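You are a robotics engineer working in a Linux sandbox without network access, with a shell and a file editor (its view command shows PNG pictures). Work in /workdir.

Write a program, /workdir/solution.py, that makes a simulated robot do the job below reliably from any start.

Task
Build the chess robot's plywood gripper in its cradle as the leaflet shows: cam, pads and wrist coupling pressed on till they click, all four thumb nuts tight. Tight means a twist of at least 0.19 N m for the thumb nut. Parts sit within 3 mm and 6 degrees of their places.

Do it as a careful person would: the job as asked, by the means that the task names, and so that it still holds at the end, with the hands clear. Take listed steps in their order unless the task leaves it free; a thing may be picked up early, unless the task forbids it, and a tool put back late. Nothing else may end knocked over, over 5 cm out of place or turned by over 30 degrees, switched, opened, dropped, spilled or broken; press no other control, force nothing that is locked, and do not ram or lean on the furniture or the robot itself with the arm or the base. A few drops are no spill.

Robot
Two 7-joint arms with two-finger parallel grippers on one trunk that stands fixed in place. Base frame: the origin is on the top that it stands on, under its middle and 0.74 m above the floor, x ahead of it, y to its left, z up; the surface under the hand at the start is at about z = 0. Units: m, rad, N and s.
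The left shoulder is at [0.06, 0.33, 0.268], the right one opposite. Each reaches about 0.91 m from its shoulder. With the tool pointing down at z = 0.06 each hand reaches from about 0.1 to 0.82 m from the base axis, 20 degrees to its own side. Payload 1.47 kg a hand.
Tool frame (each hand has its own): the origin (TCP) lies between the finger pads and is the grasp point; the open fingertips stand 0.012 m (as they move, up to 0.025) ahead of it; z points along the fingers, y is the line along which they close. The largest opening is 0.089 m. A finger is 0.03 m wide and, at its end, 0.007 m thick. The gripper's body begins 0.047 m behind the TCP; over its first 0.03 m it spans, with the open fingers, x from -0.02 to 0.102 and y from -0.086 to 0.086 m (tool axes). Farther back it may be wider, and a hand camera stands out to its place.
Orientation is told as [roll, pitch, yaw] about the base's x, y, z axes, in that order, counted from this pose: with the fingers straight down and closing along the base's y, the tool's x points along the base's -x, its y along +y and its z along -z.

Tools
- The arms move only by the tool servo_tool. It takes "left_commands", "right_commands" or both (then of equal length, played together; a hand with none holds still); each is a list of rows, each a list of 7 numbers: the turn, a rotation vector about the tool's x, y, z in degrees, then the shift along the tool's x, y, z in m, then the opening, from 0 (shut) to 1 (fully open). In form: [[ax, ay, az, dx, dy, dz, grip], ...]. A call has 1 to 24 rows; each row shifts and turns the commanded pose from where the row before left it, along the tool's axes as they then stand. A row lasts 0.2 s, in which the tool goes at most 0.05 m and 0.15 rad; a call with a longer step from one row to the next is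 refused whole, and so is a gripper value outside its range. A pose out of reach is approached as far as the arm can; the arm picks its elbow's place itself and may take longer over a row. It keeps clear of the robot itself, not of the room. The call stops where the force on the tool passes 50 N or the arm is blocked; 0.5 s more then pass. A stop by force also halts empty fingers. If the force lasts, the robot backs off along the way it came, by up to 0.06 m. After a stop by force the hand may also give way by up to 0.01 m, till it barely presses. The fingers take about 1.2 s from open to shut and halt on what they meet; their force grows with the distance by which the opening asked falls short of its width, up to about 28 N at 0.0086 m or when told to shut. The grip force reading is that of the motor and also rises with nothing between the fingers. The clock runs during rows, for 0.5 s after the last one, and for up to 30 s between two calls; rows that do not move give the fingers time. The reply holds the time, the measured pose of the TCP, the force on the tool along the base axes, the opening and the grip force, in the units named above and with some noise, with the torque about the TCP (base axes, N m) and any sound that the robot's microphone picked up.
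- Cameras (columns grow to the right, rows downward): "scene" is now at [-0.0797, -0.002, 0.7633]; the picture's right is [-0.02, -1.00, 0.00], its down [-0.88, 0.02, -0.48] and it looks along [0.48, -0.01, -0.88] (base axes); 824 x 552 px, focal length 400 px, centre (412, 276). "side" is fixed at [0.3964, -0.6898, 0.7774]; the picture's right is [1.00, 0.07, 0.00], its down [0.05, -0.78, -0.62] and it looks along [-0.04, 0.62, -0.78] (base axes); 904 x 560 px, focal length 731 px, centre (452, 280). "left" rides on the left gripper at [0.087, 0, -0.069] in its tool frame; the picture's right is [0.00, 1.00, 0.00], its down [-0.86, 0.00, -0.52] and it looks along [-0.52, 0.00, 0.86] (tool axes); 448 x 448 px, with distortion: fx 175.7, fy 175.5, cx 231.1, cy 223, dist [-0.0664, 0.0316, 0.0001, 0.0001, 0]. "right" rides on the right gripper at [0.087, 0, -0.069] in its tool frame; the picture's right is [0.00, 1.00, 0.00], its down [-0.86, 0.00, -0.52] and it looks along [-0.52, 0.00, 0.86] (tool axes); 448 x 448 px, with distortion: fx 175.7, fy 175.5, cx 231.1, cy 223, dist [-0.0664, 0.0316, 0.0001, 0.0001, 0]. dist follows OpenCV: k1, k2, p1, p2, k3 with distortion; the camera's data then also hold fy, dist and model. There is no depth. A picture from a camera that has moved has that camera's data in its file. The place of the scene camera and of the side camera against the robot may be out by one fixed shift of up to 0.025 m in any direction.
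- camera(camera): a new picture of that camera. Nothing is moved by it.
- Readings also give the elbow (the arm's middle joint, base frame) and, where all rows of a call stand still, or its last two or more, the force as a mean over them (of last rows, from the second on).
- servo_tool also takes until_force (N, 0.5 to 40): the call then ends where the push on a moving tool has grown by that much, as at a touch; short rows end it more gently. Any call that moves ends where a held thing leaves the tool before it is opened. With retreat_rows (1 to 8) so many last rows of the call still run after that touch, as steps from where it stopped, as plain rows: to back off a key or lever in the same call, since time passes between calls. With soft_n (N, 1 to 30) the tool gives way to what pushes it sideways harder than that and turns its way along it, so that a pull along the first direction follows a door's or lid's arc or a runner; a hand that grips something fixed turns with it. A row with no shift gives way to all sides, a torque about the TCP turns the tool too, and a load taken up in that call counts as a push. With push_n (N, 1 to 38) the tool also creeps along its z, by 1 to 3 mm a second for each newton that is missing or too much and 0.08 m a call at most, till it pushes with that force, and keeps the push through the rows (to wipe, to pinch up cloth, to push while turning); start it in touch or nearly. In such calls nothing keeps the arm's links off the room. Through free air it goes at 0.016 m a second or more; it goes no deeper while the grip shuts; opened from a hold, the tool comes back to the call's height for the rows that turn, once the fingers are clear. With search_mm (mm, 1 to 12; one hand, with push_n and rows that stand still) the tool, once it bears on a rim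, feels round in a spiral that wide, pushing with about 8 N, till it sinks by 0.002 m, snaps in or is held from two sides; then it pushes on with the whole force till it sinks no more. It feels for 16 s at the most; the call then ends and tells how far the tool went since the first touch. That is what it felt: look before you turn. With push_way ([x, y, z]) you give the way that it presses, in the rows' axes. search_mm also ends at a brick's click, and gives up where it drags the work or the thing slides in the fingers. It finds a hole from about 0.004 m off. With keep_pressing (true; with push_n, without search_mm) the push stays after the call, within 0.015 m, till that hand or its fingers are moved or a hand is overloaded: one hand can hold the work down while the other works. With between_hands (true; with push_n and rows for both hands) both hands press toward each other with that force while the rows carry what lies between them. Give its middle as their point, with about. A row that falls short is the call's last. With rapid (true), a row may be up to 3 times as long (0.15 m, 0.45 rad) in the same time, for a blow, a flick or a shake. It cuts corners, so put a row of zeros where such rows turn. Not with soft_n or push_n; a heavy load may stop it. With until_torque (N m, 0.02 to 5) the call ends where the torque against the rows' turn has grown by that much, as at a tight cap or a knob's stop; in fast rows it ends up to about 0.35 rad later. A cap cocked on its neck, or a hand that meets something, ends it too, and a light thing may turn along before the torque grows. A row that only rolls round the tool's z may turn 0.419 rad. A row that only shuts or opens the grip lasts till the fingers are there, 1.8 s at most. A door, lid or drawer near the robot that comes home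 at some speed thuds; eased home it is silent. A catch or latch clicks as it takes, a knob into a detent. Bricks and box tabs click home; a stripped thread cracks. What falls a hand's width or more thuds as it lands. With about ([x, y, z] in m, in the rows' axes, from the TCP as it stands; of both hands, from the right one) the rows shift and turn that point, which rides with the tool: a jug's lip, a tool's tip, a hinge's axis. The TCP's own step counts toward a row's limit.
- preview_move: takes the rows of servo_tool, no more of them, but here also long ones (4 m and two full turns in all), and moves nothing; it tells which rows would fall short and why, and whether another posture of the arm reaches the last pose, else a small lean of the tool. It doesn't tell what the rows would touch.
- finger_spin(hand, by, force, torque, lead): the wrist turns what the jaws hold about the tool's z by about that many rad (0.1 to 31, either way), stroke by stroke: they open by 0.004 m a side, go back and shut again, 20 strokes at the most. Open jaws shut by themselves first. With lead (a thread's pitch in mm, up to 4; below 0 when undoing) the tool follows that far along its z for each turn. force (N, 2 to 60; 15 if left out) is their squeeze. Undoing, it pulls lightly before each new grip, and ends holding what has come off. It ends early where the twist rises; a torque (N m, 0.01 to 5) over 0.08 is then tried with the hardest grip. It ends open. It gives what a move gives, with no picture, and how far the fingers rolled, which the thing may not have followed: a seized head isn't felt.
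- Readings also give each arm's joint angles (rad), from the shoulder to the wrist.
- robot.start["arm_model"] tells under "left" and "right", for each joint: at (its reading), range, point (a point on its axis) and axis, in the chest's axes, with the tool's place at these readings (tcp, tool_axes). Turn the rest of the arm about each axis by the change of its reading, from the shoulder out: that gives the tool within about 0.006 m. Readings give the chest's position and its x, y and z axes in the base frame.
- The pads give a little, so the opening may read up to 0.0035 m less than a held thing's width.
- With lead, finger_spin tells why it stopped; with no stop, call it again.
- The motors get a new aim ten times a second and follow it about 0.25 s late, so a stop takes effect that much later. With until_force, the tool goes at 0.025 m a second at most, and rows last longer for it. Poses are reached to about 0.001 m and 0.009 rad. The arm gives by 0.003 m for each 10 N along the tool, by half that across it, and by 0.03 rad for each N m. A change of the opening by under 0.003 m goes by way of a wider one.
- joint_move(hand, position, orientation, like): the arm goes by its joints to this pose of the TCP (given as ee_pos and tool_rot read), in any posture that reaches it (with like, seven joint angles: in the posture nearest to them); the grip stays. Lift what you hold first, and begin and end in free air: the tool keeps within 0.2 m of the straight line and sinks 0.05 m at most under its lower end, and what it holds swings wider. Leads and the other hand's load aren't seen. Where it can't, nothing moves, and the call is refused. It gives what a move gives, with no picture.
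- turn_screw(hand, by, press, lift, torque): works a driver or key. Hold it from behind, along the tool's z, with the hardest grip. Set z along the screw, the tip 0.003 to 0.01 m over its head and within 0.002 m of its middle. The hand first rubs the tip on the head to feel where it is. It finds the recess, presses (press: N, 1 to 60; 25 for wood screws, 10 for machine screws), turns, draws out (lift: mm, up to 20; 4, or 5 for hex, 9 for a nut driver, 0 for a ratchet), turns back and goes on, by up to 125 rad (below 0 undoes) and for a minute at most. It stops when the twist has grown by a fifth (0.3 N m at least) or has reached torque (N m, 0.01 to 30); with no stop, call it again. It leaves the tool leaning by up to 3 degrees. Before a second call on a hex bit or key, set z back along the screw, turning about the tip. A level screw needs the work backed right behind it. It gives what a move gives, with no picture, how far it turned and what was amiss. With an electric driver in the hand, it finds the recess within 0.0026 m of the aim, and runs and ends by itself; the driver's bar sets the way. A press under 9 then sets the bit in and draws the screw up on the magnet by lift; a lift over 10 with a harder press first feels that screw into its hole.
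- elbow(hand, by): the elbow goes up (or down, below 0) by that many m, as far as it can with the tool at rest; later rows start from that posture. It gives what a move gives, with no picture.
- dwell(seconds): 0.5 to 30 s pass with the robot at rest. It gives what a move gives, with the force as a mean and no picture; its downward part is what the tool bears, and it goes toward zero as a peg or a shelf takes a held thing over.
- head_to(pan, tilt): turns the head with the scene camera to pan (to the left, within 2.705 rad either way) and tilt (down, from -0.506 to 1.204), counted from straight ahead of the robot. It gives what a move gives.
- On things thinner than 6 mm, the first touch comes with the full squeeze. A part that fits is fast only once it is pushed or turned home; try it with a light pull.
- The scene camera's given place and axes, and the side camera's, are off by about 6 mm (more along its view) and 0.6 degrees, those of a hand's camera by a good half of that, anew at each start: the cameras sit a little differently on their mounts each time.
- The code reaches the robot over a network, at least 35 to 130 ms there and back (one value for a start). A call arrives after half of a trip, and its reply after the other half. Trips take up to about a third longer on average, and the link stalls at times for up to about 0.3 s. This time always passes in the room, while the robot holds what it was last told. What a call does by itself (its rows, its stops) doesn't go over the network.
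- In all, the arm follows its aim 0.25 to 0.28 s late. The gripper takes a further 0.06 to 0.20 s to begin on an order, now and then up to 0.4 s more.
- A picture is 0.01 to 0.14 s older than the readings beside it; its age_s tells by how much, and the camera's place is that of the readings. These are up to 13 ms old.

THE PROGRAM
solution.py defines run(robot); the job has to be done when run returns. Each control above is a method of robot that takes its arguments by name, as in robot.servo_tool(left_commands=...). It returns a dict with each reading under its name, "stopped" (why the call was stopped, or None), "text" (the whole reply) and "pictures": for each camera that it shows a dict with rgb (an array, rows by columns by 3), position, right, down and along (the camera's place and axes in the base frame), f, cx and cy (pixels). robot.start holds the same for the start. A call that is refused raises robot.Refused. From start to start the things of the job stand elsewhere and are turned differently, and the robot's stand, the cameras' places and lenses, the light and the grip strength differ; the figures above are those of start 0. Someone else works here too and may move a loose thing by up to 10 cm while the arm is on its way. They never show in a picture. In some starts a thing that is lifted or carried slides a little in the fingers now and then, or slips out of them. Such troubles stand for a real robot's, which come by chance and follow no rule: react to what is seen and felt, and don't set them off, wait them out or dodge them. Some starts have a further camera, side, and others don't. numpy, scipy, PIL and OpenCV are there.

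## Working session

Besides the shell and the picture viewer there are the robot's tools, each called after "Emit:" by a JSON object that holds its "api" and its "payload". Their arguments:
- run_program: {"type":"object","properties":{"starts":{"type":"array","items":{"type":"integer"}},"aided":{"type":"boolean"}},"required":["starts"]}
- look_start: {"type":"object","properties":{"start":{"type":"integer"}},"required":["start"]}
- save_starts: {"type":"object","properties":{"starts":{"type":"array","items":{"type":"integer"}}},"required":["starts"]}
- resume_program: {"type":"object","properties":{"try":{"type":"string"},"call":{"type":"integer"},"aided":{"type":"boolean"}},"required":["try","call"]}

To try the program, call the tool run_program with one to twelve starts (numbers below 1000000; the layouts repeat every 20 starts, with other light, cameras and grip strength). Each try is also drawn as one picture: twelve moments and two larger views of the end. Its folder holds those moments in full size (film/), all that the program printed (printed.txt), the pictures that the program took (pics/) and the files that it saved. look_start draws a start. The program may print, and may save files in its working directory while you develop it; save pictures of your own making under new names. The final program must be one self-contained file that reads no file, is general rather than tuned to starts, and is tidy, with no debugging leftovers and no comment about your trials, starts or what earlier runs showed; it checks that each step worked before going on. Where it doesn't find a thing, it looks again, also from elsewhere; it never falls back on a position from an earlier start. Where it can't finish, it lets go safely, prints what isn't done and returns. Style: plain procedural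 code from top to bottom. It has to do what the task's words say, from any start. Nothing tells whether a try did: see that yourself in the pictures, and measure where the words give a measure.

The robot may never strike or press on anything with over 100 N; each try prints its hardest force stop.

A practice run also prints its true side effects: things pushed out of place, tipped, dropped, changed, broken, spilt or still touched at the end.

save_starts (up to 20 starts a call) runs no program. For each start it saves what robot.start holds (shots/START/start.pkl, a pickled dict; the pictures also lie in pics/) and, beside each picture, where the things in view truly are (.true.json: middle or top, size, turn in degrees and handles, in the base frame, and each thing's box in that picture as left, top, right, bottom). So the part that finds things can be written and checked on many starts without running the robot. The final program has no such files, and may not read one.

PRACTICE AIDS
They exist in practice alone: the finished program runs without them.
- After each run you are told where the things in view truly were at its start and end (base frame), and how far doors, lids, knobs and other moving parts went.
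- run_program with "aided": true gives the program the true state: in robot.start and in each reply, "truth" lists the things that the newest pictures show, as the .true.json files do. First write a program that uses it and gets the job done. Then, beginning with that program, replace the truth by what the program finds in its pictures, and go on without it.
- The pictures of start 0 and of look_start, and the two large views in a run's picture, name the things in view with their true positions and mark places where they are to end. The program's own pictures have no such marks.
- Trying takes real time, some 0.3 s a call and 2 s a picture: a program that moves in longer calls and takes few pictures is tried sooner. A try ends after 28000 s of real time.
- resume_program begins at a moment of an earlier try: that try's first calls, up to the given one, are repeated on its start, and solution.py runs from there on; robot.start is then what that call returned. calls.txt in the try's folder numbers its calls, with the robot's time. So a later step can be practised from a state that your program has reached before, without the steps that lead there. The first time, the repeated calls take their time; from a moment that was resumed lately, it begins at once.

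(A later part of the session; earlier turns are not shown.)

View /tmp/m0.png

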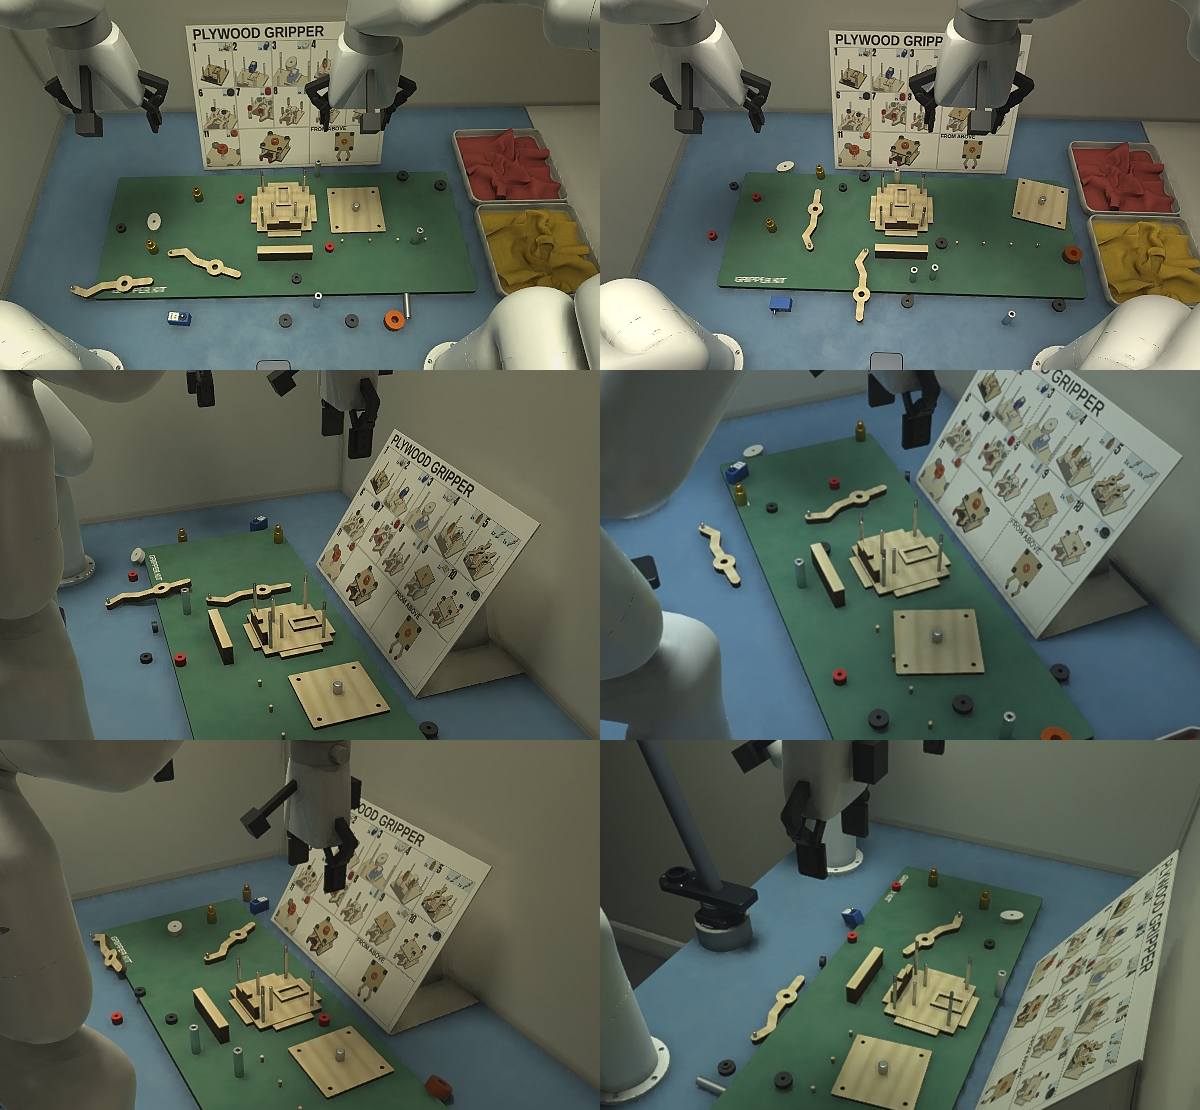

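```bash
cd /workdir; python3 -c "
import pickle,numpy as np
np.set_printoptions(precision=3,suppress=True,linewidth=200)
for s in range(20):
    d=pickle.load(open(f'shots/{s}/start.pkl','rb'))
    print(s,d['left_ee_pos'],d['right_ee_pos'],d['left_tool_rot'],d['right_tool_rot'],d.get('head pan, tilt'),d['chest position'],d['chest axes'][0], d['left_opening'])
    for c,p in d['pictures'].items():
        if c in('scene','side'): print('    ',c,p['position'],p['along'],p['f'],p['rgb'].shape, p.get('dist'))
        else: print('    ',c,p['f'],p['fy'],p['cx'],p['cy'],p['dist'],p['rgb'].shape, p['position']-np.array(d[c+'_ee_pos']),p['along'])
"
```

```text
0 [0.4035, 0.2268, 0.2952] [0.4399, -0.1439, 0.2548] [0.0, 0.0, 0.0] [0.0, 0.0, 0.0] [-0.024, 1.066] [0.0, 0.0, 0.2679] [1.0, 0.0004, 0.0] 0.0887
     scene [-0.08  -0.002  0.763] [ 0.483 -0.012 -0.875] 400.2 (552, 824, 3) None
     right 175.7 175.5 231.1 223.0 [-0.066  0.032  0.     0.     0.   ] (448, 448, 3) [-0.086 -0.     0.069] [ 0.517 -0.001 -0.856]
     left 175.7 175.5 231.1 223.0 [-0.066  0.032  0.     0.     0.   ] (448, 448, 3) [-0.086  0.     0.07 ] [ 0.517 -0.001 -0.856]
     side [ 0.396 -0.69   0.777] [-0.043  0.621 -0.783] 730.6 (560, 904, 3) None
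1 [0.3795, 0.2652, 0.3114] [0.3773, -0.1051, 0.324] [0.0, 0.0, 0.0] [0.0, 0.0, 0.0] [0.031, 1.065] [0.0001, 0.0, 0.268] [1.0, 0.0, 0.0] 0.0888
     scene [-0.08   0.002  0.763] [ 0.484  0.015 -0.875] 390.0 (552, 824, 3) None
     right 175.7 175.5 231.1 223.0 [-0.066  0.032  0.     0.     0.   ] (448, 448, 3) [-0.087 -0.     0.069] [ 0.517  0.001 -0.856]
     left 175.7 175.5 231.1 223.0 [-0.066  0.032  0.     0.     0.   ] (448, 448, 3) [-0.087 -0.001  0.07 ] [ 0.517  0.    -0.856]
     side [ 0.582 -0.446  0.941] [-0.205  0.411 -0.888] 523.2 (560, 904, 3) None
2 [0.3749, 0.3705, 0.3132] [0.4939, -0.0557, 0.349] [0.0, 0.0, 0.0] [0.0, 0.0, 0.0] None [-0.0001, 0.0001, 0.2681] [1.0, 0.0, 0.0] 0.0887
     scene [ 0.174 -0.829  0.635] [ 0.247  0.785 -0.568] 620.8 (552, 824, 3) None
     right 175.7 175.5 231.1 223.0 [-0.066  0.032  0.     0.     0.   ] (448, 448, 3) [-0.087 -0.001  0.069] [ 0.519 -0.001 -0.855]
     left 175.7 175.5 231.1 223.0 [-0.066  0.032  0.     0.     0.   ] (448, 448, 3) [-0.086 -0.001  0.07 ] [ 0.518 -0.001 -0.855]
     side [-0.041 -0.021  1.062] [ 0.354  0.037 -0.934] 769.3 (560, 904, 3) None
3 [0.3424, 0.19, 0.3419] [0.3743, -0.1147, 0.3235] [0.0, 0.0, 0.0] [0.0, 0.0, 0.002] None [-0.0, -0.0001, 0.268] [1.0, 0.0004, 0.0] 0.0889
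     scene [ 0.118 -0.74   0.71 ] [ 0.256  0.648 -0.717] 663.1 (552, 824, 3) None
     right 175.7 175.5 231.1 223.0 [-0.066  0.032  0.     0.     0.   ] (448, 448, 3) [-0.087 -0.001  0.069] [ 0.516  0.001 -0.856]
     left 175.7 175.5 231.1 223.0 [-0.066  0.032  0.     0.     0.   ] (448, 448, 3) [-0.087 -0.001  0.069] [ 0.517  0.001 -0.856]
     side [ 0.515 -1.345  1.145] [-0.14   0.769 -0.624] 769.3 (560, 904, 3) None
4 [0.3288, 0.2128, 0.3629] [0.455, -0.0852, 0.2792] [0.0, 0.0, 0.0] [0.0, 0.0, 0.0] None [0.0, -0.0002, 0.268] [1.0, 0.0004, 0.0] 0.0889
     scene [ 0.039 -0.757  0.649] [ 0.38   0.715 -0.588] 603.8 (552, 824, 3) None
     right 175.7 175.5 231.1 223.0 [-0.066  0.032  0.     0.     0.   ] (448, 448, 3) [-0.087  0.001  0.069] [ 0.516 -0.    -0.856]
     left 175.7 175.5 231.1 223.0 [-0.066  0.032  0.     0.     0.   ] (448, 448, 3) [-0.087  0.001  0.07 ] [ 0.517 -0.    -0.856]
     side [ 0.376 -1.441  1.032] [-0.014  0.838 -0.545] 769.3 (560, 904, 3) None
5 [0.3418, 0.1914, 0.358] [0.3477, -0.1798, 0.3583] [0.0, 0.0, 0.0] [0.0, 0.0, 0.0] None [0.0001, -0.0002, 0.268] [1.0, 0.0, 0.0] 0.0887
     scene [ 0.61  -0.679  0.674] [-0.298  0.673 -0.677] 575.3 (552, 824, 3) None
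     right 175.7 175.5 231.1 223.0 [-0.066  0.032  0.     0.     0.   ] (448, 448, 3) [-0.087  0.     0.069] [ 0.517  0.    -0.856]
     left 175.7 175.5 231.1 223.0 [-0.066  0.032  0.     0.     0.   ] (448, 448, 3) [-0.087  0.001  0.07 ] [ 0.517  0.    -0.856]
     side [-0.016 -1.026  0.871] [ 0.334  0.707 -0.623] 769.3 (560, 904, 3) None
6 [0.3937, 0.2432, 0.2774] [0.387, -0.0593, 0.3537] [0.0, 0.0, 0.0] [0.0, 0.0, 0.0] None [-0.0001, -0.0001, 0.268] [1.0, 0.0, 0.0] 0.0888
     scene [ 0.098 -0.78   0.616] [ 0.31   0.752 -0.581] 591.1 (552, 824, 3) None
     right 175.7 175.5 231.1 223.0 [-0.066  0.032  0.     0.     0.   ] (448, 448, 3) [-0.087 -0.001  0.068] [ 0.517  0.    -0.856]
     left 175.7 175.5 231.1 223.0 [-0.066  0.032  0.     0.     0.   ] (448, 448, 3) [-0.086 -0.002  0.07 ] [ 0.517  0.001 -0.856]
     side [ 0.447 -1.464  0.984] [-0.094  0.844 -0.528] 769.3 (560, 904, 3) None
7 [0.3885, 0.2517, 0.2843] [0.45, -0.1078, 0.2646] [0.0, 0.0, 0.0] [0.0, 0.0, 0.0] None [0.0001, -0.0001, 0.268] [1.0, 0.0, 0.0] 0.0886
     scene [ 0.595 -0.709  0.693] [-0.268  0.681 -0.681] 590.4 (552, 824, 3) None
     right 175.7 175.5 231.1 223.0 [-0.066  0.032  0.     0.     0.   ] (448, 448, 3) [-0.086  0.     0.069] [ 0.518  0.    -0.855]
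     left 175.7 175.5 231.1 223.0 [-0.066  0.032  0.     0.     0.   ] (448, 448, 3) [-0.086  0.001  0.069] [ 0.519  0.    -0.855]
     side [-0.002 -0.748  0.694] [ 0.305  0.717 -0.627] 640.8 (560, 904, 3) None
8 [0.4045, 0.2246, 0.3011] [0.4354, -0.157, 0.2566] [0.0, 0.0, 0.0] [0.0, 0.0, 0.0] None [-0.0001, 0.0001, 0.2679] [1.0, 0.0004, 0.0] 0.0888
     scene [-0.025 -0.386  0.884] [ 0.37   0.42  -0.829] 710.6 (552, 824, 3) None
     right 175.7 175.5 231.1 223.0 [-0.066  0.032  0.     0.     0.   ] (448, 448, 3) [-0.087 -0.     0.069] [ 0.518  0.001 -0.856]
     left 175.7 175.5 231.1 223.0 [-0.066  0.032  0.     0.     0.   ] (448, 448, 3) [-0.087 -0.     0.069] [ 0.518  0.001 -0.856]
     side [-0.137  0.144  1.318] [ 0.365 -0.128 -0.922] 769.3 (560, 904, 3) None
9 [0.458, 0.4484, 0.2845] [0.3885, -0.0492, 0.3357] [0.0, 0.0, 0.0] [0.0, 0.0, 0.0] None [0.0001, -0.0001, 0.2681] [1.0, 0.0, 0.0] 0.0885
     scene [ 0.268 -0.819  0.639] [-0.059  0.795 -0.604] 610.7 (552, 824, 3) None
     right 175.7 175.5 231.1 223.0 [-0.066  0.032  0.     0.     0.   ] (448, 448, 3) [-0.086  0.     0.069] [ 0.517 -0.    -0.856]
     left 175.7 175.5 231.1 223.0 [-0.066  0.032  0.     0.     0.   ] (448, 448, 3) [-0.086  0.001  0.07 ] [ 0.516 -0.    -0.857]
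     side [-1.131 -2.361  0.708] [ 0.507  0.837 -0.205] 769.3 (560, 904, 3) None
10 [0.4615, 0.2185, 0.3064] [0.3766, -0.1077, 0.3633] [0.0, 0.0, 0.0] [0.0, 0.0, 0.0] None [0.0, -0.0002, 0.2678] [1.0, 0.0, 0.0] 0.0889
     scene [ 0.62  -0.922  0.918] [-0.269  0.709 -0.652] 758.3 (552, 824, 3) None
     right 175.7 175.5 231.1 223.0 [-0.066  0.032  0.     0.     0.   ] (448, 448, 3) [-0.087 -0.     0.069] [ 0.516  0.001 -0.856]
     left 175.7 175.5 231.1 223.0 [-0.066  0.032  0.     0.     0.   ] (448, 448, 3) [-0.088 -0.001  0.069] [ 0.516  0.001 -0.856]
     side [-0.098 -0.076  1.016] [ 0.423  0.101 -0.901] 769.3 (560, 904, 3) None
11 [0.3958, 0.24, 0.2848] [0.3658, -0.1398, 0.342] [0.0, 0.0, 0.0] [0.0, 0.0, 0.002] None [0.0001, -0.0001, 0.268] [1.0, 0.0004, 0.0] 0.0885
     scene [ 0.132 -0.726  0.712] [ 0.264  0.684 -0.68 ] 755.4 (552, 824, 3) None
     right 175.7 175.5 231.1 223.0 [-0.066  0.032  0.     0.     0.   ] (448, 448, 3) [-0.087  0.     0.069] [ 0.515 -0.001 -0.857]
     left 175.7 175.5 231.1 223.0 [-0.066  0.032  0.     0.     0.   ] (448, 448, 3) [-0.087 -0.     0.068] [ 0.516 -0.001 -0.857]
     side [0.101 0.153 1.071] [ 0.184 -0.218 -0.958] 769.3 (560, 904, 3) None
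12 [0.3734, 0.2734, 0.3238] [0.4466, -0.1216, 0.2799] [0.0, 0.0, 0.0] [0.0, 0.0, 0.0] None [0.0001, 0.0, 0.2679] [1.0, 0.0004, 0.0] 0.089
     scene [ 0.152 -0.69   0.706] [ 0.238  0.667 -0.706] 606.8 (552, 824, 3) None
     right 175.7 175.5 231.1 223.0 [-0.066  0.032  0.     0.     0.   ] (448, 448, 3) [-0.087 -0.     0.069] [ 0.517  0.001 -0.856]
     left 175.7 175.5 231.1 223.0 [-0.066  0.032  0.     0.     0.   ] (448, 448, 3) [-0.087 -0.001  0.069] [ 0.518  0.001 -0.856]
     side [ 0.03  -1.278  1.155] [ 0.134  0.738 -0.662] 769.3 (560, 904, 3) None
13 [0.4363, 0.2811, 0.3335] [0.4798, -0.1192, 0.2696] [0.0, 0.0, 0.0] [0.0, 0.0, 0.0] None [-0.0001, 0.0001, 0.2679] [1.0, 0.0004, 0.0] 0.0891
     scene [ 0.223 -0.68   0.763] [ 0.002  0.614 -0.789] 701.6 (552, 824, 3) None
     right 175.7 175.5 231.1 223.0 [-0.066  0.032  0.     0.     0.   ] (448, 448, 3) [-0.087  0.001  0.069] [ 0.518  0.001 -0.855]
     left 175.7 175.5 231.1 223.0 [-0.066  0.032  0.     0.     0.   ] (448, 448, 3) [-0.085  0.001  0.067] [ 0.518  0.    -0.855]
     side [-0.061  0.015  1.016] [ 0.324 -0.052 -0.945] 734.4 (560, 904, 3) None
14 [0.3428, 0.1893, 0.336] [0.3611, -0.1516, 0.3469] [0.0, 0.0, 0.0] [0.0, 0.0, 0.0] None [0.0001, -0.0, 0.2679] [1.0, 0.0004, 0.0] 0.0887
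     scene [ 0.203 -0.68   0.744] [ 0.135  0.667 -0.733] 681.8 (552, 824, 3) None
     right 175.7 175.5 231.1 223.0 [-0.066  0.032  0.     0.     0.   ] (448, 448, 3) [-0.087  0.     0.069] [ 0.516  0.001 -0.857]
     left 175.7 175.5 231.1 223.0 [-0.066  0.032  0.     0.     0.   ] (448, 448, 3) [-0.088 -0.001  0.069] [ 0.516  0.001 -0.857]
     side [-0.088 -0.097  1.045] [ 0.375  0.116 -0.92 ] 769.3 (560, 904, 3) None
15 [0.3837, 0.5133, 0.3116] [0.4622, 0.022, 0.3004] [0.0, 0.0, 0.0] [0.0, 0.0, 0.0] None [0.0, 0.0, 0.2679] [1.0, 0.0, 0.0] 0.0886
     scene [ 0.298 -0.934  0.867] [ 0.046  0.777 -0.628] 758.3 (552, 824, 3) None
     right 175.7 175.5 231.1 223.0 [-0.066  0.032  0.     0.     0.   ] (448, 448, 3) [-0.087  0.001  0.068] [ 0.518  0.    -0.855]
     left 175.7 175.5 231.1 223.0 [-0.066  0.032  0.     0.     0.   ] (448, 448, 3) [-0.087  0.001  0.07 ] [ 0.518 -0.    -0.855]
     side [-0.019  0.089  1.025] [ 0.407  0.01  -0.913] 769.3 (560, 904, 3) None
16 [0.3564, 0.1628, 0.3202] [0.3804, -0.0935, 0.35] [0.0, 0.0, 0.0] [0.0, 0.0, 0.0] None [-0.0, -0.0, 0.268] [1.0, 0.0, 0.0] 0.0886
     scene [ 0.464 -0.715  0.818] [-0.14   0.643 -0.753] 583.6 (552, 824, 3) None
     right 175.7 175.5 231.1 223.0 [-0.066  0.032  0.     0.     0.   ] (448, 448, 3) [-0.087 -0.001  0.069] [ 0.516 -0.    -0.856]
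     left 175.7 175.5 231.1 223.0 [-0.066  0.032  0.     0.     0.   ] (448, 448, 3) [-0.086 -0.001  0.07 ] [ 0.516 -0.    -0.857]
     side [-0.094  0.016  1.048] [ 0.365 -0.047 -0.93 ] 732.1 (560, 904, 3) None
17 [0.459, 0.2195, 0.3205] [0.3764, -0.1083, 0.3131] [0.0, 0.0, 0.0] [0.0, 0.0, 0.0] None [-0.0001, -0.0, 0.2679] [1.0, 0.0, 0.0] 0.0886
     scene [ 0.534 -0.589  0.764] [-0.229  0.593 -0.772] 574.0 (552, 824, 3) None
     right 175.7 175.5 231.1 223.0 [-0.066  0.032  0.     0.     0.   ] (448, 448, 3) [-0.086  0.     0.069] [ 0.517 -0.    -0.856]
     left 175.7 175.5 231.1 223.0 [-0.066  0.032  0.     0.     0.   ] (448, 448, 3) [-0.086  0.001  0.069] [ 0.517  0.    -0.856]
     side [ 0.182 -0.841  0.327] [ 0.212  0.938 -0.274] 769.3 (560, 904, 3) None
18 [0.4082, 0.2184, 0.259] [0.3821, -0.0853, 0.3125] [0.0, -0.002, 0.0] [0.0, 0.0, 0.0] [0.255, 1.077] [0.0001, -0.0002, 0.2682] [1.0, 0.0, 0.0] 0.0886
     scene [-0.083  0.02   0.762] [ 0.459  0.12  -0.88 ] 338.0 (552, 824, 3) None
     right 175.7 175.5 231.1 223.0 [-0.066  0.032  0.     0.     0.   ] (448, 448, 3) [-0.087 -0.001  0.069] [ 0.517  0.    -0.856]
     left 175.7 175.5 231.1 223.0 [-0.066  0.032  0.     0.     0.   ] (448, 448, 3) [-0.087 -0.001  0.07 ] [ 0.517  0.001 -0.856]
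     side [ 0.364 -0.539  0.78 ] [ 0.015  0.611 -0.791] 645.5 (560, 904, 3) None
19 [0.4015, 0.3615, 0.3366] [0.4626, -0.0146, 0.3163] [0.0, 0.0, 0.0] [0.0, 0.0, 0.0] None [-0.0001, -0.0, 0.268] [1.0, 0.0, 0.0] 0.0889
     scene [ 0.314 -0.58   0.874] [-0.098  0.491 -0.866] 651.1 (552, 824, 3) None
     right 175.7 175.5 231.1 223.0 [-0.066  0.032  0.     0.     0.   ] (448, 448, 3) [-0.087 -0.001  0.069] [ 0.518  0.001 -0.856]
     left 175.7 175.5 231.1 223.0 [-0.066  0.032  0.     0.     0.   ] (448, 448, 3) [-0.087 -0.001  0.07 ] [ 0.518  0.001 -0.856]
     side [0.091 0.11  1.054] [ 0.276 -0.08  -0.958] 769.3 (560, 904, 3) None
```

```bash
cd /workdir; python3 -c "
import cv2,numpy as np
ims=[cv2.resize(cv2.imread(f'/workdir/shots/{s}/pics/000_side.png'),(452,280),interpolation=cv2.INTER_AREA) for s in range(20)]
cv2.imwrite('/tmp/m.png',np.vstack([np.hstack(ims[i:i+4]) for i in range(0,20,4)]))
"
```

```text
(no output)
```

View /tmp/m.png

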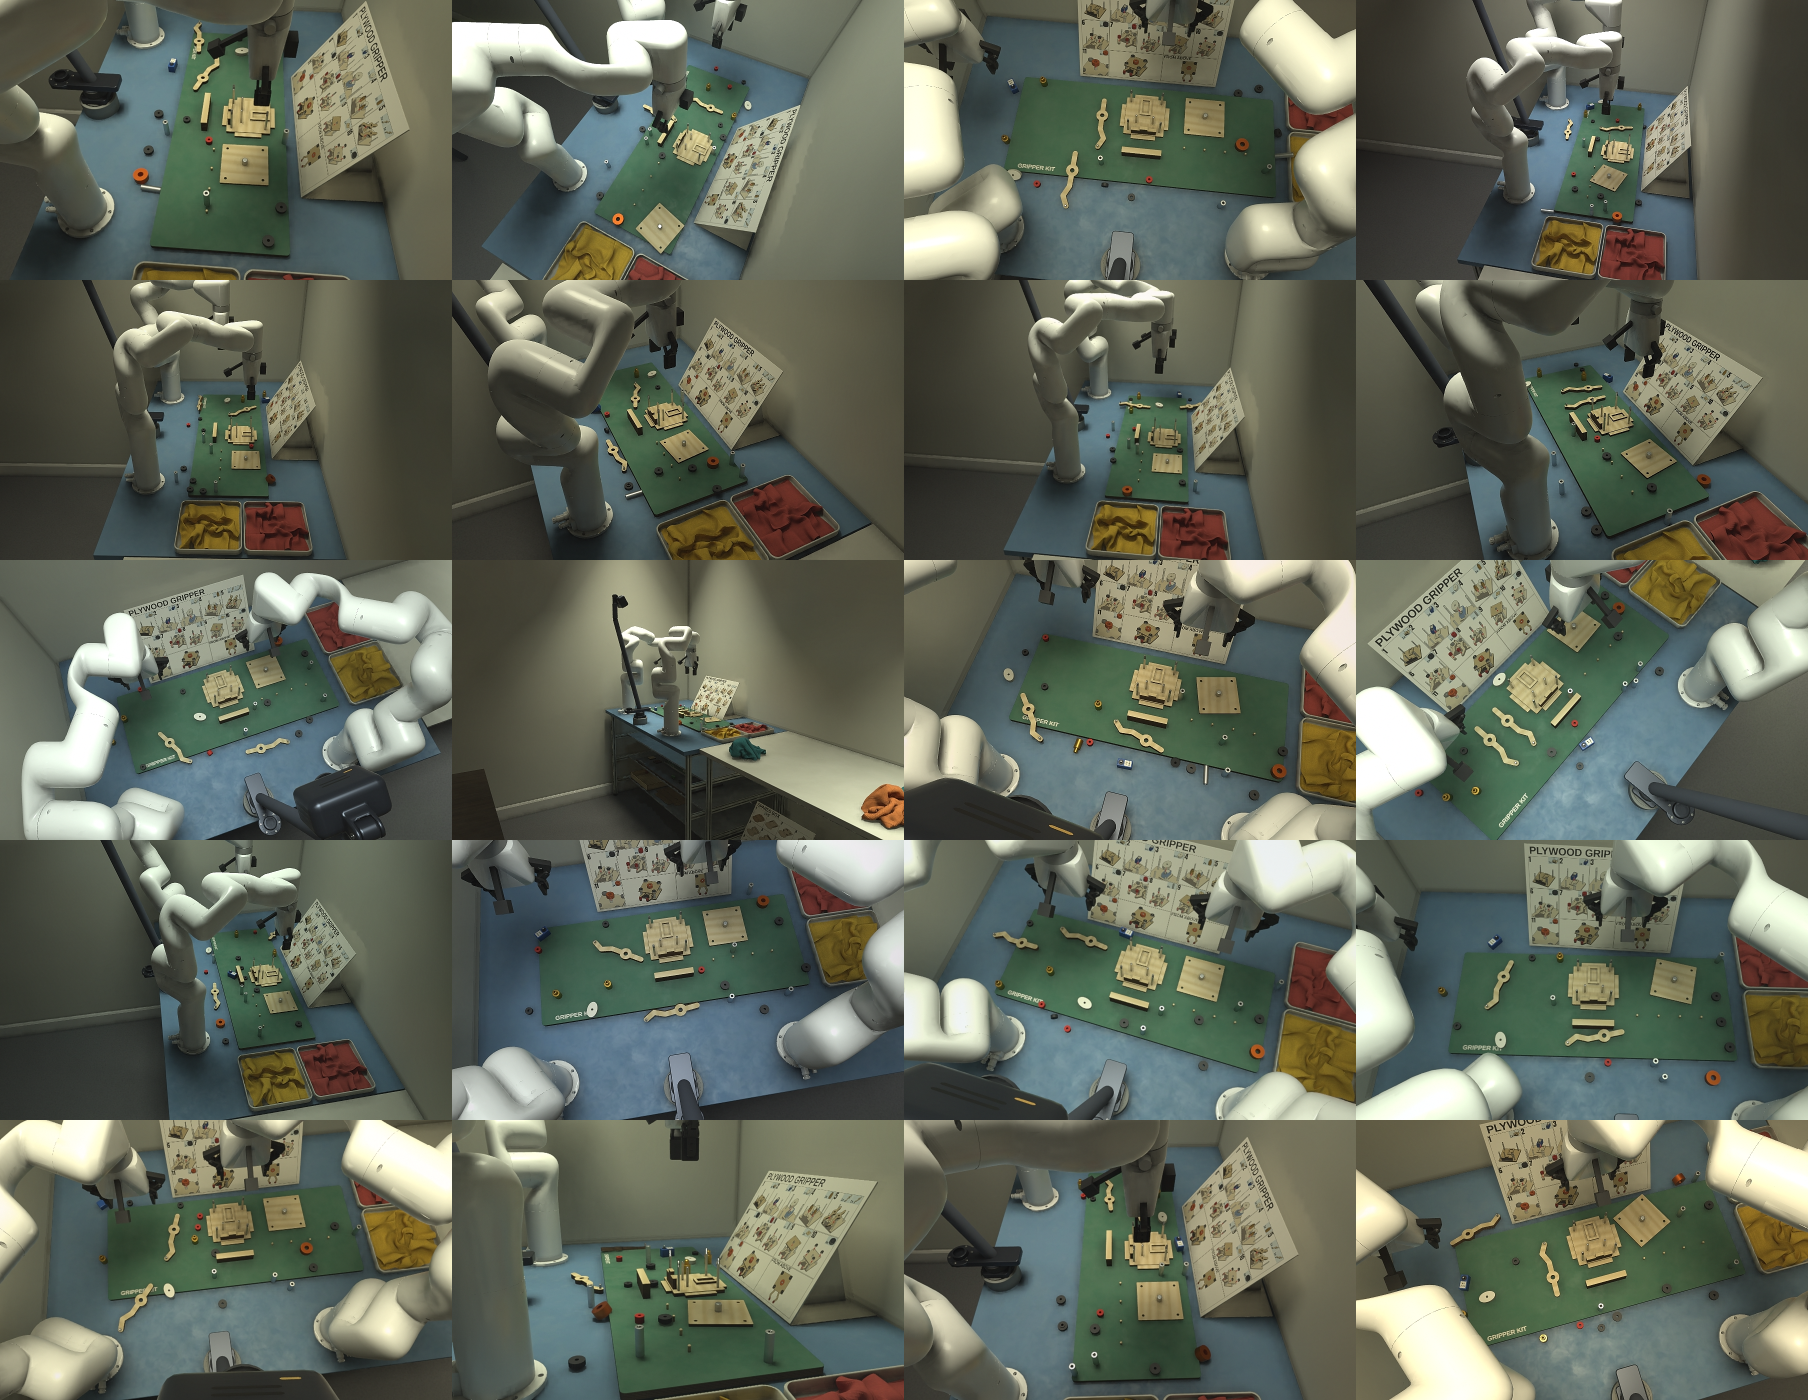

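```bash
mkdir -p /workdir/dev && cd /workdir/dev && cat > geo.py <<'EOF'
import numpy as np, json, cv2
def load(path):
    p=json.load(open(path.replace('.png','.json')))
    p={k:(np.array(v) if isinstance(v,list) else v) for k,v in p.items()}
    p['rgb']=cv2.imread(path)[:,:,::-1].copy()
    return p
def ray(p,uv):
    uv=np.array(uv,float).reshape(-1,2)
    K=np.array([[p['f'],0,p['cx']],[0,p.get('fy',p['f']),p['cy']],[0,0,1]])
    n=cv2.undistortPointsIter(uv[:,None,:],K,np.array(p.get('dist',np.zeros(5)),float),None,None,(3,50,1e-10))[:,0]
    d=n[:,:1]*p['right']+n[:,1:]*p['down']+p['along']
    return d/np.linalg.norm(d,axis=1,keepdims=True)
def tri(obs):
    A=np.zeros((3,3));b=np.zeros(3)
    for p,uv in obs:
        d=ray(p,uv)[0];M=np.eye(3)-np.outer(d,d);A+=M;b+=M@p['position']
    return np.linalg.solve(A,b)
def onz(p,uv,z):
    d=ray(p,uv);return p['position']+d*((z-p['position'][2])/d[:,2:])
EOF
python3 -c "
from geo import *
a=load('../shots/0/pics/000_scene.png');b=load('../shots/0/pics/000_side.png')
print(tri([(a,(316,56)),(b,(733,3))]))
print(tri([(a,(517,193)),(b,(604,395))]))
print(onz(a,[(334,199),(517,193)],0.01))
print(onz(a,[(248,208),(225,327),(606,322),(582,203),(414,235),(414,283)],0.014))
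"
```

```text
[0.68743484 0.16915601 0.28036122]
[ 0.53933106 -0.26152392  0.03786541]
[[ 0.55224488  0.1705402   0.01      ]
 [ 0.56023835 -0.27240409  0.01      ]]
[[ 0.5265573   0.37064033  0.014     ]
 [ 0.22657242  0.36441412  0.014     ]
 [ 0.21896911 -0.3994412   0.014     ]
 [ 0.52254995 -0.42088989  0.014     ]
 [ 0.44001921 -0.01900914  0.014     ]
 [ 0.31694592 -0.01575808  0.014     ]]
```

```bash
cd /workdir/dev && cat > base0.py <<'EOF'
import numpy as np, cv2, time, pickle
from scipy.spatial.transform import Rotation as Rot
R0=np.diag([-1.0,1.0,-1.0])
S={'grip':{'left':1.0,'right':1.0}}
def rot(rpy): return Rot.from_euler('xyz',rpy).as_matrix()@R0
def pose(h):
    r=S['r']; return np.array(r[h+'_ee_pos']),rot(r[h+'_tool_rot'])
def servo(h,rows,**kw):
    r=S['robot'].servo_tool(**{h+'_commands':[list(map(float,x)) for x in rows]},**kw); S['r']=r; S['grip'][h]=rows[-1][6]; return r
def rows_to(p0,Ra,p1,Rb,g,step=0.04,turn=0.14):
    w=Rot.from_matrix(Ra.T@Rb).as_rotvec()
    n=max(1,int(np.ceil(max(np.linalg.norm(p1-p0)/step,np.linalg.norm(w)/turn))))
    rows=[];R=Ra
    for i in range(n):
        rows.append([*np.degrees(w/n),*(R.T@(p1-p0)/n),g]); R=R@Rot.from_rotvec(w/n).as_matrix()
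    return rows
def go(h,p,R=None,g=None,step=0.04,**kw):
    p0,Ra=pose(h)
    rows=rows_to(p0,Ra,np.array(p,float),Ra if R is None else R,S['grip'][h] if g is None else g,step)
    for i in range(0,len(rows),24): r=servo(h,rows[i:i+24],**kw)
    return r
def rpy(a,b,c): return rot(np.radians([a,b,c]))
def begin(robot):
    S['robot']=robot;S['r']=robot.start
def shot(h,name):
    r=S['robot'].camera(camera=h)
    pickle.dump(r,open(name+'.pkl','wb'))
    return r
EOF
cat > mk.sh <<'EOF'
#!/bin/bash
cd /workdir/dev; cat "$@" > /workdir/solution.py
EOF
chmod +x mk.sh
cat > e1.py <<'EOF'
def run(robot):
    begin(robot)
    print([k for k in robot.start], dir(robot))
    import os; print(os.getcwd(), os.path.exists('/workdir/dev/geo.py'))
    t=time.time()
    r=go('left',[0.3,0.4,0.3]); print(r['text'], list(r['pictures']), time.time()-t)
    n=np.array([0.89,0,-0.45]); b=np.array([0.555,0,0.02]); u=np.array([0.45,0,0.89])
    R=rpy(0,-45,0)
    k=0
    for s,ys in ((0.235,(0.12,0.035,-0.05,-0.135,-0.22)),(0.15,(-0.22,-0.135,-0.05,0.035,0.12)),(0.075,(0.10,-0.05,-0.2))):
        for y in ys:
            c=b+u*s+[0,y,0]
            d=0.115 if s>0.1 else 0.14
            cam=c-n*d
            p=cam-R@np.array([0.087,0,-0.069])
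            t=time.time()
            r=go('right',p,R); print(p.round(4),r['right_ee_pos'],r['right_tool_rot'],r['stopped'],time.time()-t)
            t=time.time()
            r=shot('right','leaf%02d'%k);k+=1
            print(time.time()-t)
    print(r['text'],r.keys())
    go('right',[0.4,-0.2,0.3],rpy(0,0,0))
EOF
./mk.sh base0.py e1.py
```

```text
(no output)
```

Emit:
{"api": "run_program", "payload": {"starts": [0], "aided": true}}

```text
start 0: the program ran to its end; ended at 23 s after 28 calls; force stops 0; side effects: none; picture: runs/002_start0/film.png
truly, at the start (base frame, m): servo motor middle [0.177, 0.181, 0.017], turned -5.0 degrees; pivot bush middle [0.325, 0.248, 0.033], turned 126.0 degrees; plywood finger middle [0.289, 0.14, 0.026], turned 160.0 degrees; collar middle [0.253, -0.046, 0.019], turned -85.0 degrees; pivot bush middle [0.455, 0.165, 0.033], turned -146.0 degrees; plywood finger middle [0.243, 0.318, 0.026], turned -174.0 degrees; collar middle [0.379, 0.325, 0.019], turned 1.0 degrees; spacer middle [0.516, -0.103, 0.039], turned 42.0 degrees; spacer middle [0.196, -0.26, 0.006], turned -96.0 degrees; spacer middle [0.334, -0.295, 0.039], turned 91.0 degrees; spacer middle [0.204, -0.084, 0.025], turned -119.0 degrees; cover plate middle [0.416, -0.181, 0.026], turned -179.0 degrees; oval cam middle [0.39, 0.254, 0.02], turned -80.0 degrees; grip pad middle [0.448, 0.072, 0.021], turned -114.0 degrees; grip pad middle [0.321, -0.117, 0.021], turned 136.0 degrees; thumb nut middle [0.474, -0.379, 0.021], turned -131.0 degrees
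truly, at the end (base frame, m): servo motor middle [0.177, 0.181, 0.017], turned -5.0 degrees; pivot bush middle [0.325, 0.248, 0.033], turned 126.0 degrees; plywood finger middle [0.289, 0.14, 0.026], turned 160.0 degrees; collar middle [0.253, -0.046, 0.019], turned -85.0 degrees; pivot bush middle [0.455, 0.165, 0.033], turned -146.0 degrees; plywood finger middle [0.243, 0.318, 0.026], turned -174.0 degrees; collar middle [0.379, 0.325, 0.019], turned 1.0 degrees; spacer middle [0.516, -0.103, 0.039], turned 42.0 degrees; spacer middle [0.196, -0.26, 0.006], turned -96.0 degrees; spacer middle [0.334, -0.295, 0.039], turned 91.0 degrees; spacer middle [0.204, -0.084, 0.025], turned -119.0 degrees; cover plate middle [0.416, -0.181, 0.026], turned -179.0 degrees; oval cam middle [0.39, 0.254, 0.02], turned -80.0 degrees; grip pad middle [0.448, 0.072, 0.021], turned -114.0 degrees; grip pad middle [0.321, -0.117, 0.021], turned 136.0 degrees; thumb nut middle [0.474, -0.379, 0.021], turned -131.0 degrees

left_contact_force: [0.4, 0.8, -0.6]
left_moment: [0.03, 0.02, 0.01]
left_opening: 0.0887
left_grip_force: 0.1
left_joint angles: [0.473, -0.716, -0.321, 2.423, -0.215, 1.41, -2.88]
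left_elbow: [-0.071, 0.4114, 0.5209]
right_ee_pos: [0.4399, -0.144, 0.2547]
right_tool_rot: [0.0, 0.0, 0.0]
right_contact_force: [0.6, -0.4, -0.7]
right_moment: [-0.02, 0.01, -0.01]
right_opening: 0.0887
right_grip_force: 0.0
right_joint angles: [1.457, -0.293, -0.911, 2.142, -0.248, 1.194, -2.48]
right_elbow: [0.0938, -0.3875, 0.5594]
left joints allow a turn about the tool's z of: [1.571, -6.283]
the left forearm leant on something, up to 29 N
chest position: [0.0, 0.0, 0.2679]
chest axes: [[1.0, 0.0, 0.0], [0.0, 1.0, 0.0], [0.0, 0.0, 1.0]]
head pan, tilt: [-0.024, 1.066]
stops so far: 1
stopped in row 5 (left hand): the arm was blocked (forearm on something outside); the commanded pose is now the measured one [] 2.102985382080078
[0.6687 0.12   0.2936] [0.6689, 0.1223, 0.2942] [0.002, -0.784, 0.0] None 2.1208574771881104
0.8940153121948242
[0.6687 0.035  0.2936] [0.6674, 0.0344, 0.294] [0.003, -0.786, 0.001] None 1.1638374328613281
1.20570969581604
[ 0.6687 -0.05    0.2936] [0.6701, -0.0511, 0.2926] [0.002, -0.789, -0.003] None 1.274474859237671
0.8239681720733643
[ 0.6687 -0.135   0.2936] [0.6685, -0.1366, 0.2944] [-0.01, -0.782, 0.007] None 1.1569254398345947
0.8371181488037109
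[ 0.6687 -0.22    0.2936] [0.666, -0.219, 0.2938] [0.003, -0.784, -0.005] None 1.3436570167541504
0.838937520980835
[ 0.6305 -0.22    0.218 ] [0.6319, -0.22, 0.217] [0.004, -0.791, -0.002] None 1.1986572742462158
1.1994636058807373
[ 0.6305 -0.135   0.218 ] [0.6305, -0.1349, 0.2183] [-0.007, -0.782, 0.007] None 1.0810182094573975
0.799053430557251
[ 0.6305 -0.05    0.218 ] [0.6317, -0.0498, 0.2185] [0.005, -0.785, -0.004] None 1.1497604846954346
0.8397371768951416
[0.6305 0.035  0.218 ] [0.629, 0.035, 0.2185] [-0.006, -0.787, 0.002] None 1.0596728324890137
0.7819514274597168
[0.6305 0.12   0.218 ] [0.6306, 0.1196, 0.217] [0.005, -0.784, -0.007] None 1.0268328189849854
1.0742828845977783
[0.5745 0.1    0.1625] [0.5756, 0.0995, 0.1637] [-0.003, -0.783, 0.007] None 1.237973690032959
0.8533387184143066
[ 0.5745 -0.05    0.1625] [0.5715, -0.0497, 0.1613] [-0.002, -0.783, 0.007] None 1.2206904888153076
0.8603682518005371
[ 0.5745 -0.2     0.1625] [0.5741, -0.2004, 0.1637] [0.007, -0.787, -0.007] None 1.1925287246704102
0.7727663516998291
taken dict_keys(['stopped', 'text', 'taken', 'truth', 'pictures'])
```

```bash
cd /workdir; ls runs/002_start0 runs/002_start0/pics; head -c 1500 runs/002_start0/printed.txt; cat runs/002_start0/calls.txt | head -5; python3 -c "
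import pickle,cv2,numpy as np,glob
fs=sorted(glob.glob('runs/002_start0/**/leaf*.pkl',recursive=True))
ims=[np.rot90(pickle.load(open(f,'rb'))['pictures']['right']['rgb'],2)[:,:,::-1] for f in fs]
cv2.imwrite('/tmp/m.png',np.vstack([np.hstack(ims[0:3]),np.hstack(ims[5:8]),np.hstack(ims[10:13])]))
"
```

```text
runs/002_start0:
calls.txt
film
film.png
leaf00.pkl
leaf01.pkl
leaf02.pkl
leaf03.pkl
leaf04.pkl
leaf05.pkl
leaf06.pkl
leaf07.pkl
leaf08.pkl
leaf09.pkl
leaf10.pkl
leaf11.pkl
leaf12.pkl
pics
printed.txt
solution.py

runs/002_start0/pics:
000_left.json
000_left.png
000_right.json
000_right.png
000_scene.json
000_scene.png
000_side.json
000_side.png
003_right.json
003_right.png
006_right.json
006_right.png
008_right.json
008_right.png
010_right.json
010_right.png
012_right.json
012_right.png
015_right.json
015_right.png
017_right.json
017_right.png
019_right.json
019_right.png
021_right.json
021_right.png
024_right.json
024_right.png
026_right.json
026_right.png
028_right.json
028_right.png
030_right.json
030_right.png
['stopped', 'text', 'clock', 'left_ee_pos', 'left_tool_rot', 'left_contact_force', 'left_moment', 'left_opening', 'left_grip_force', 'left_joint angles', 'left_elbow', 'right_ee_pos', 'right_tool_rot', 'right_contact_force', 'right_moment', 'right_opening', 'right_grip_force', 'right_joint angles', 'right_elbow', 'chest position', 'chest axes', 'head pan, tilt', 'truth', 'pictures', 'arm_model'] ['Refused', '__class__', '__delattr__', '__dict__', '__dir__', '__doc__', '__eq__', '__firstlineno__', '__format__', '__ge__', '__getattr__', '__getattribute__', '__getstate__', '__gt__', '__hash__', '__init__', '__init_subclass__', '__le__', '__lt__', '__module__', '__ne__', '__new__', '__reduce__', '__reduce_ex__', '__repr__', '__setattr__', '__sizeof__', '__static_attributes__',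 '__str__', '__subclasshook__', '__weakref__', '_answer', '_n', 'start']
/workdir/runs/002_start0 True
clock: 2.4
left_ee_pos: [0.3463, 0.3216, 0.2958]
left_tool_rot: [0.002, -0.002, 0.0]
left_contact_force: [0.4, 0.8, -0.6]
left_moment: [0.03, 0.02, 0.01]
left_opening: 0.0887
left_grip_force: 0.1
left_joint angles: [0.473, -0.716, -0.321, 2.423, -0.215, 1.41, -2.88]
left_elbow: [-0.071, 0.4114, 0.5209]
right_ee_pos: [0.4399, -0.144, 0.2547]
right_tool_rot: [0.0, 0.0, 0.0]
right_contact_force: [0.6, -0.4, -0.7]
right_moment: [-0.02, 0.01, -0.01]
right_opening: 0.0887
right_grip_force: 0.0
right_joint angles: [1.457, -0.293, -0.911, 2.142, -0.248, 1.194, -2.48]
right_elbow: [0.0938, -0.3875, 0.5594]
left join1 2.4 s servo_tool
2 4.7 s servo_tool
3 4.8 s camera
4 6.0 s servo_tool
5 6.0 s camera
```

View /tmp/m.png

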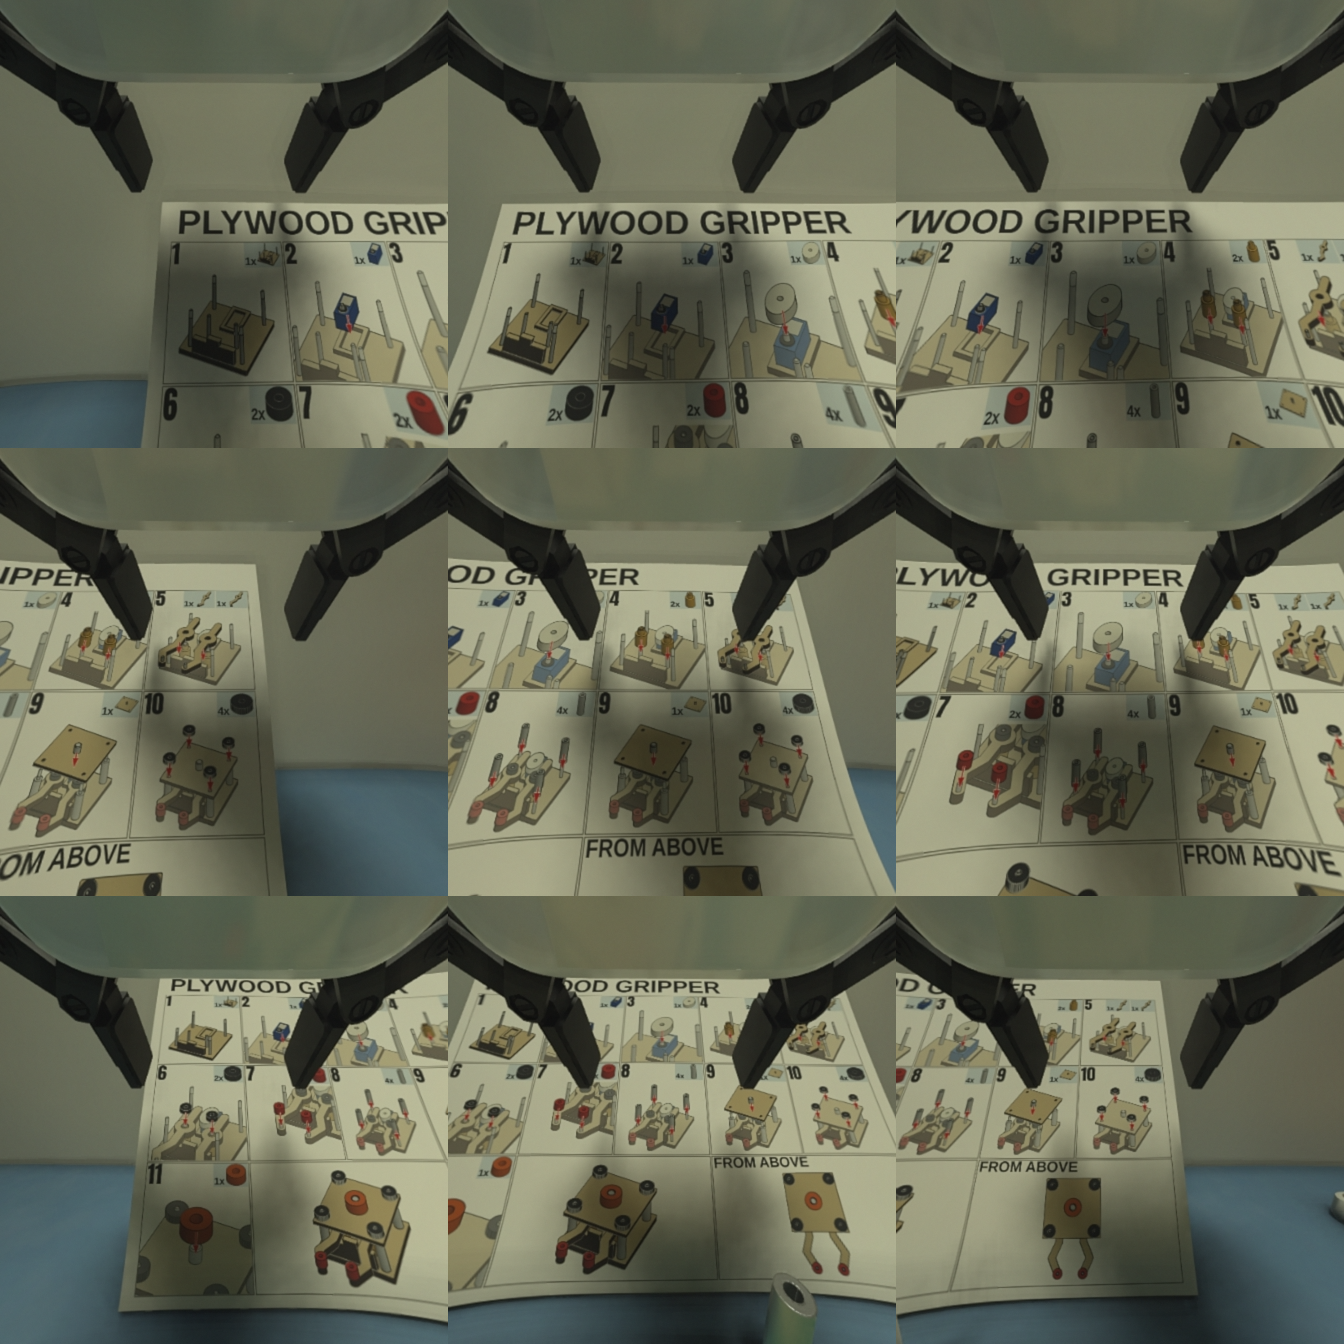

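```bash
cd /workdir; python3 -c "
import pickle,cv2,numpy as np,glob
fs=sorted(glob.glob('runs/002_start0/**/leaf*.pkl',recursive=True))
ims=[np.rot90(pickle.load(open(f,'rb'))['pictures']['right']['rgb'],2)[:,:,::-1] for f in fs]
def c(i,x=150,y=238):
    a=ims[i][y:y+150,x:x+150].astype(np.float32)
    bg=cv2.GaussianBlur(cv2.dilate(a,np.ones((41,41))),(0,0),12)
    return np.clip(cv2.resize(a/bg*240,None,fx=3,fy=3,interpolation=cv2.INTER_CUBIC),0,255).astype(np.uint8)
cv2.imwrite('/tmp/m.png',np.vstack([np.hstack([c(1),c(2),c(3,145)]),np.hstack([c(4,140),c(9,155),c(8,150)]),np.hstack([c(7,150),c(12,100,250),c(11,100,250)])]))
"
```

```text
(no output)
```

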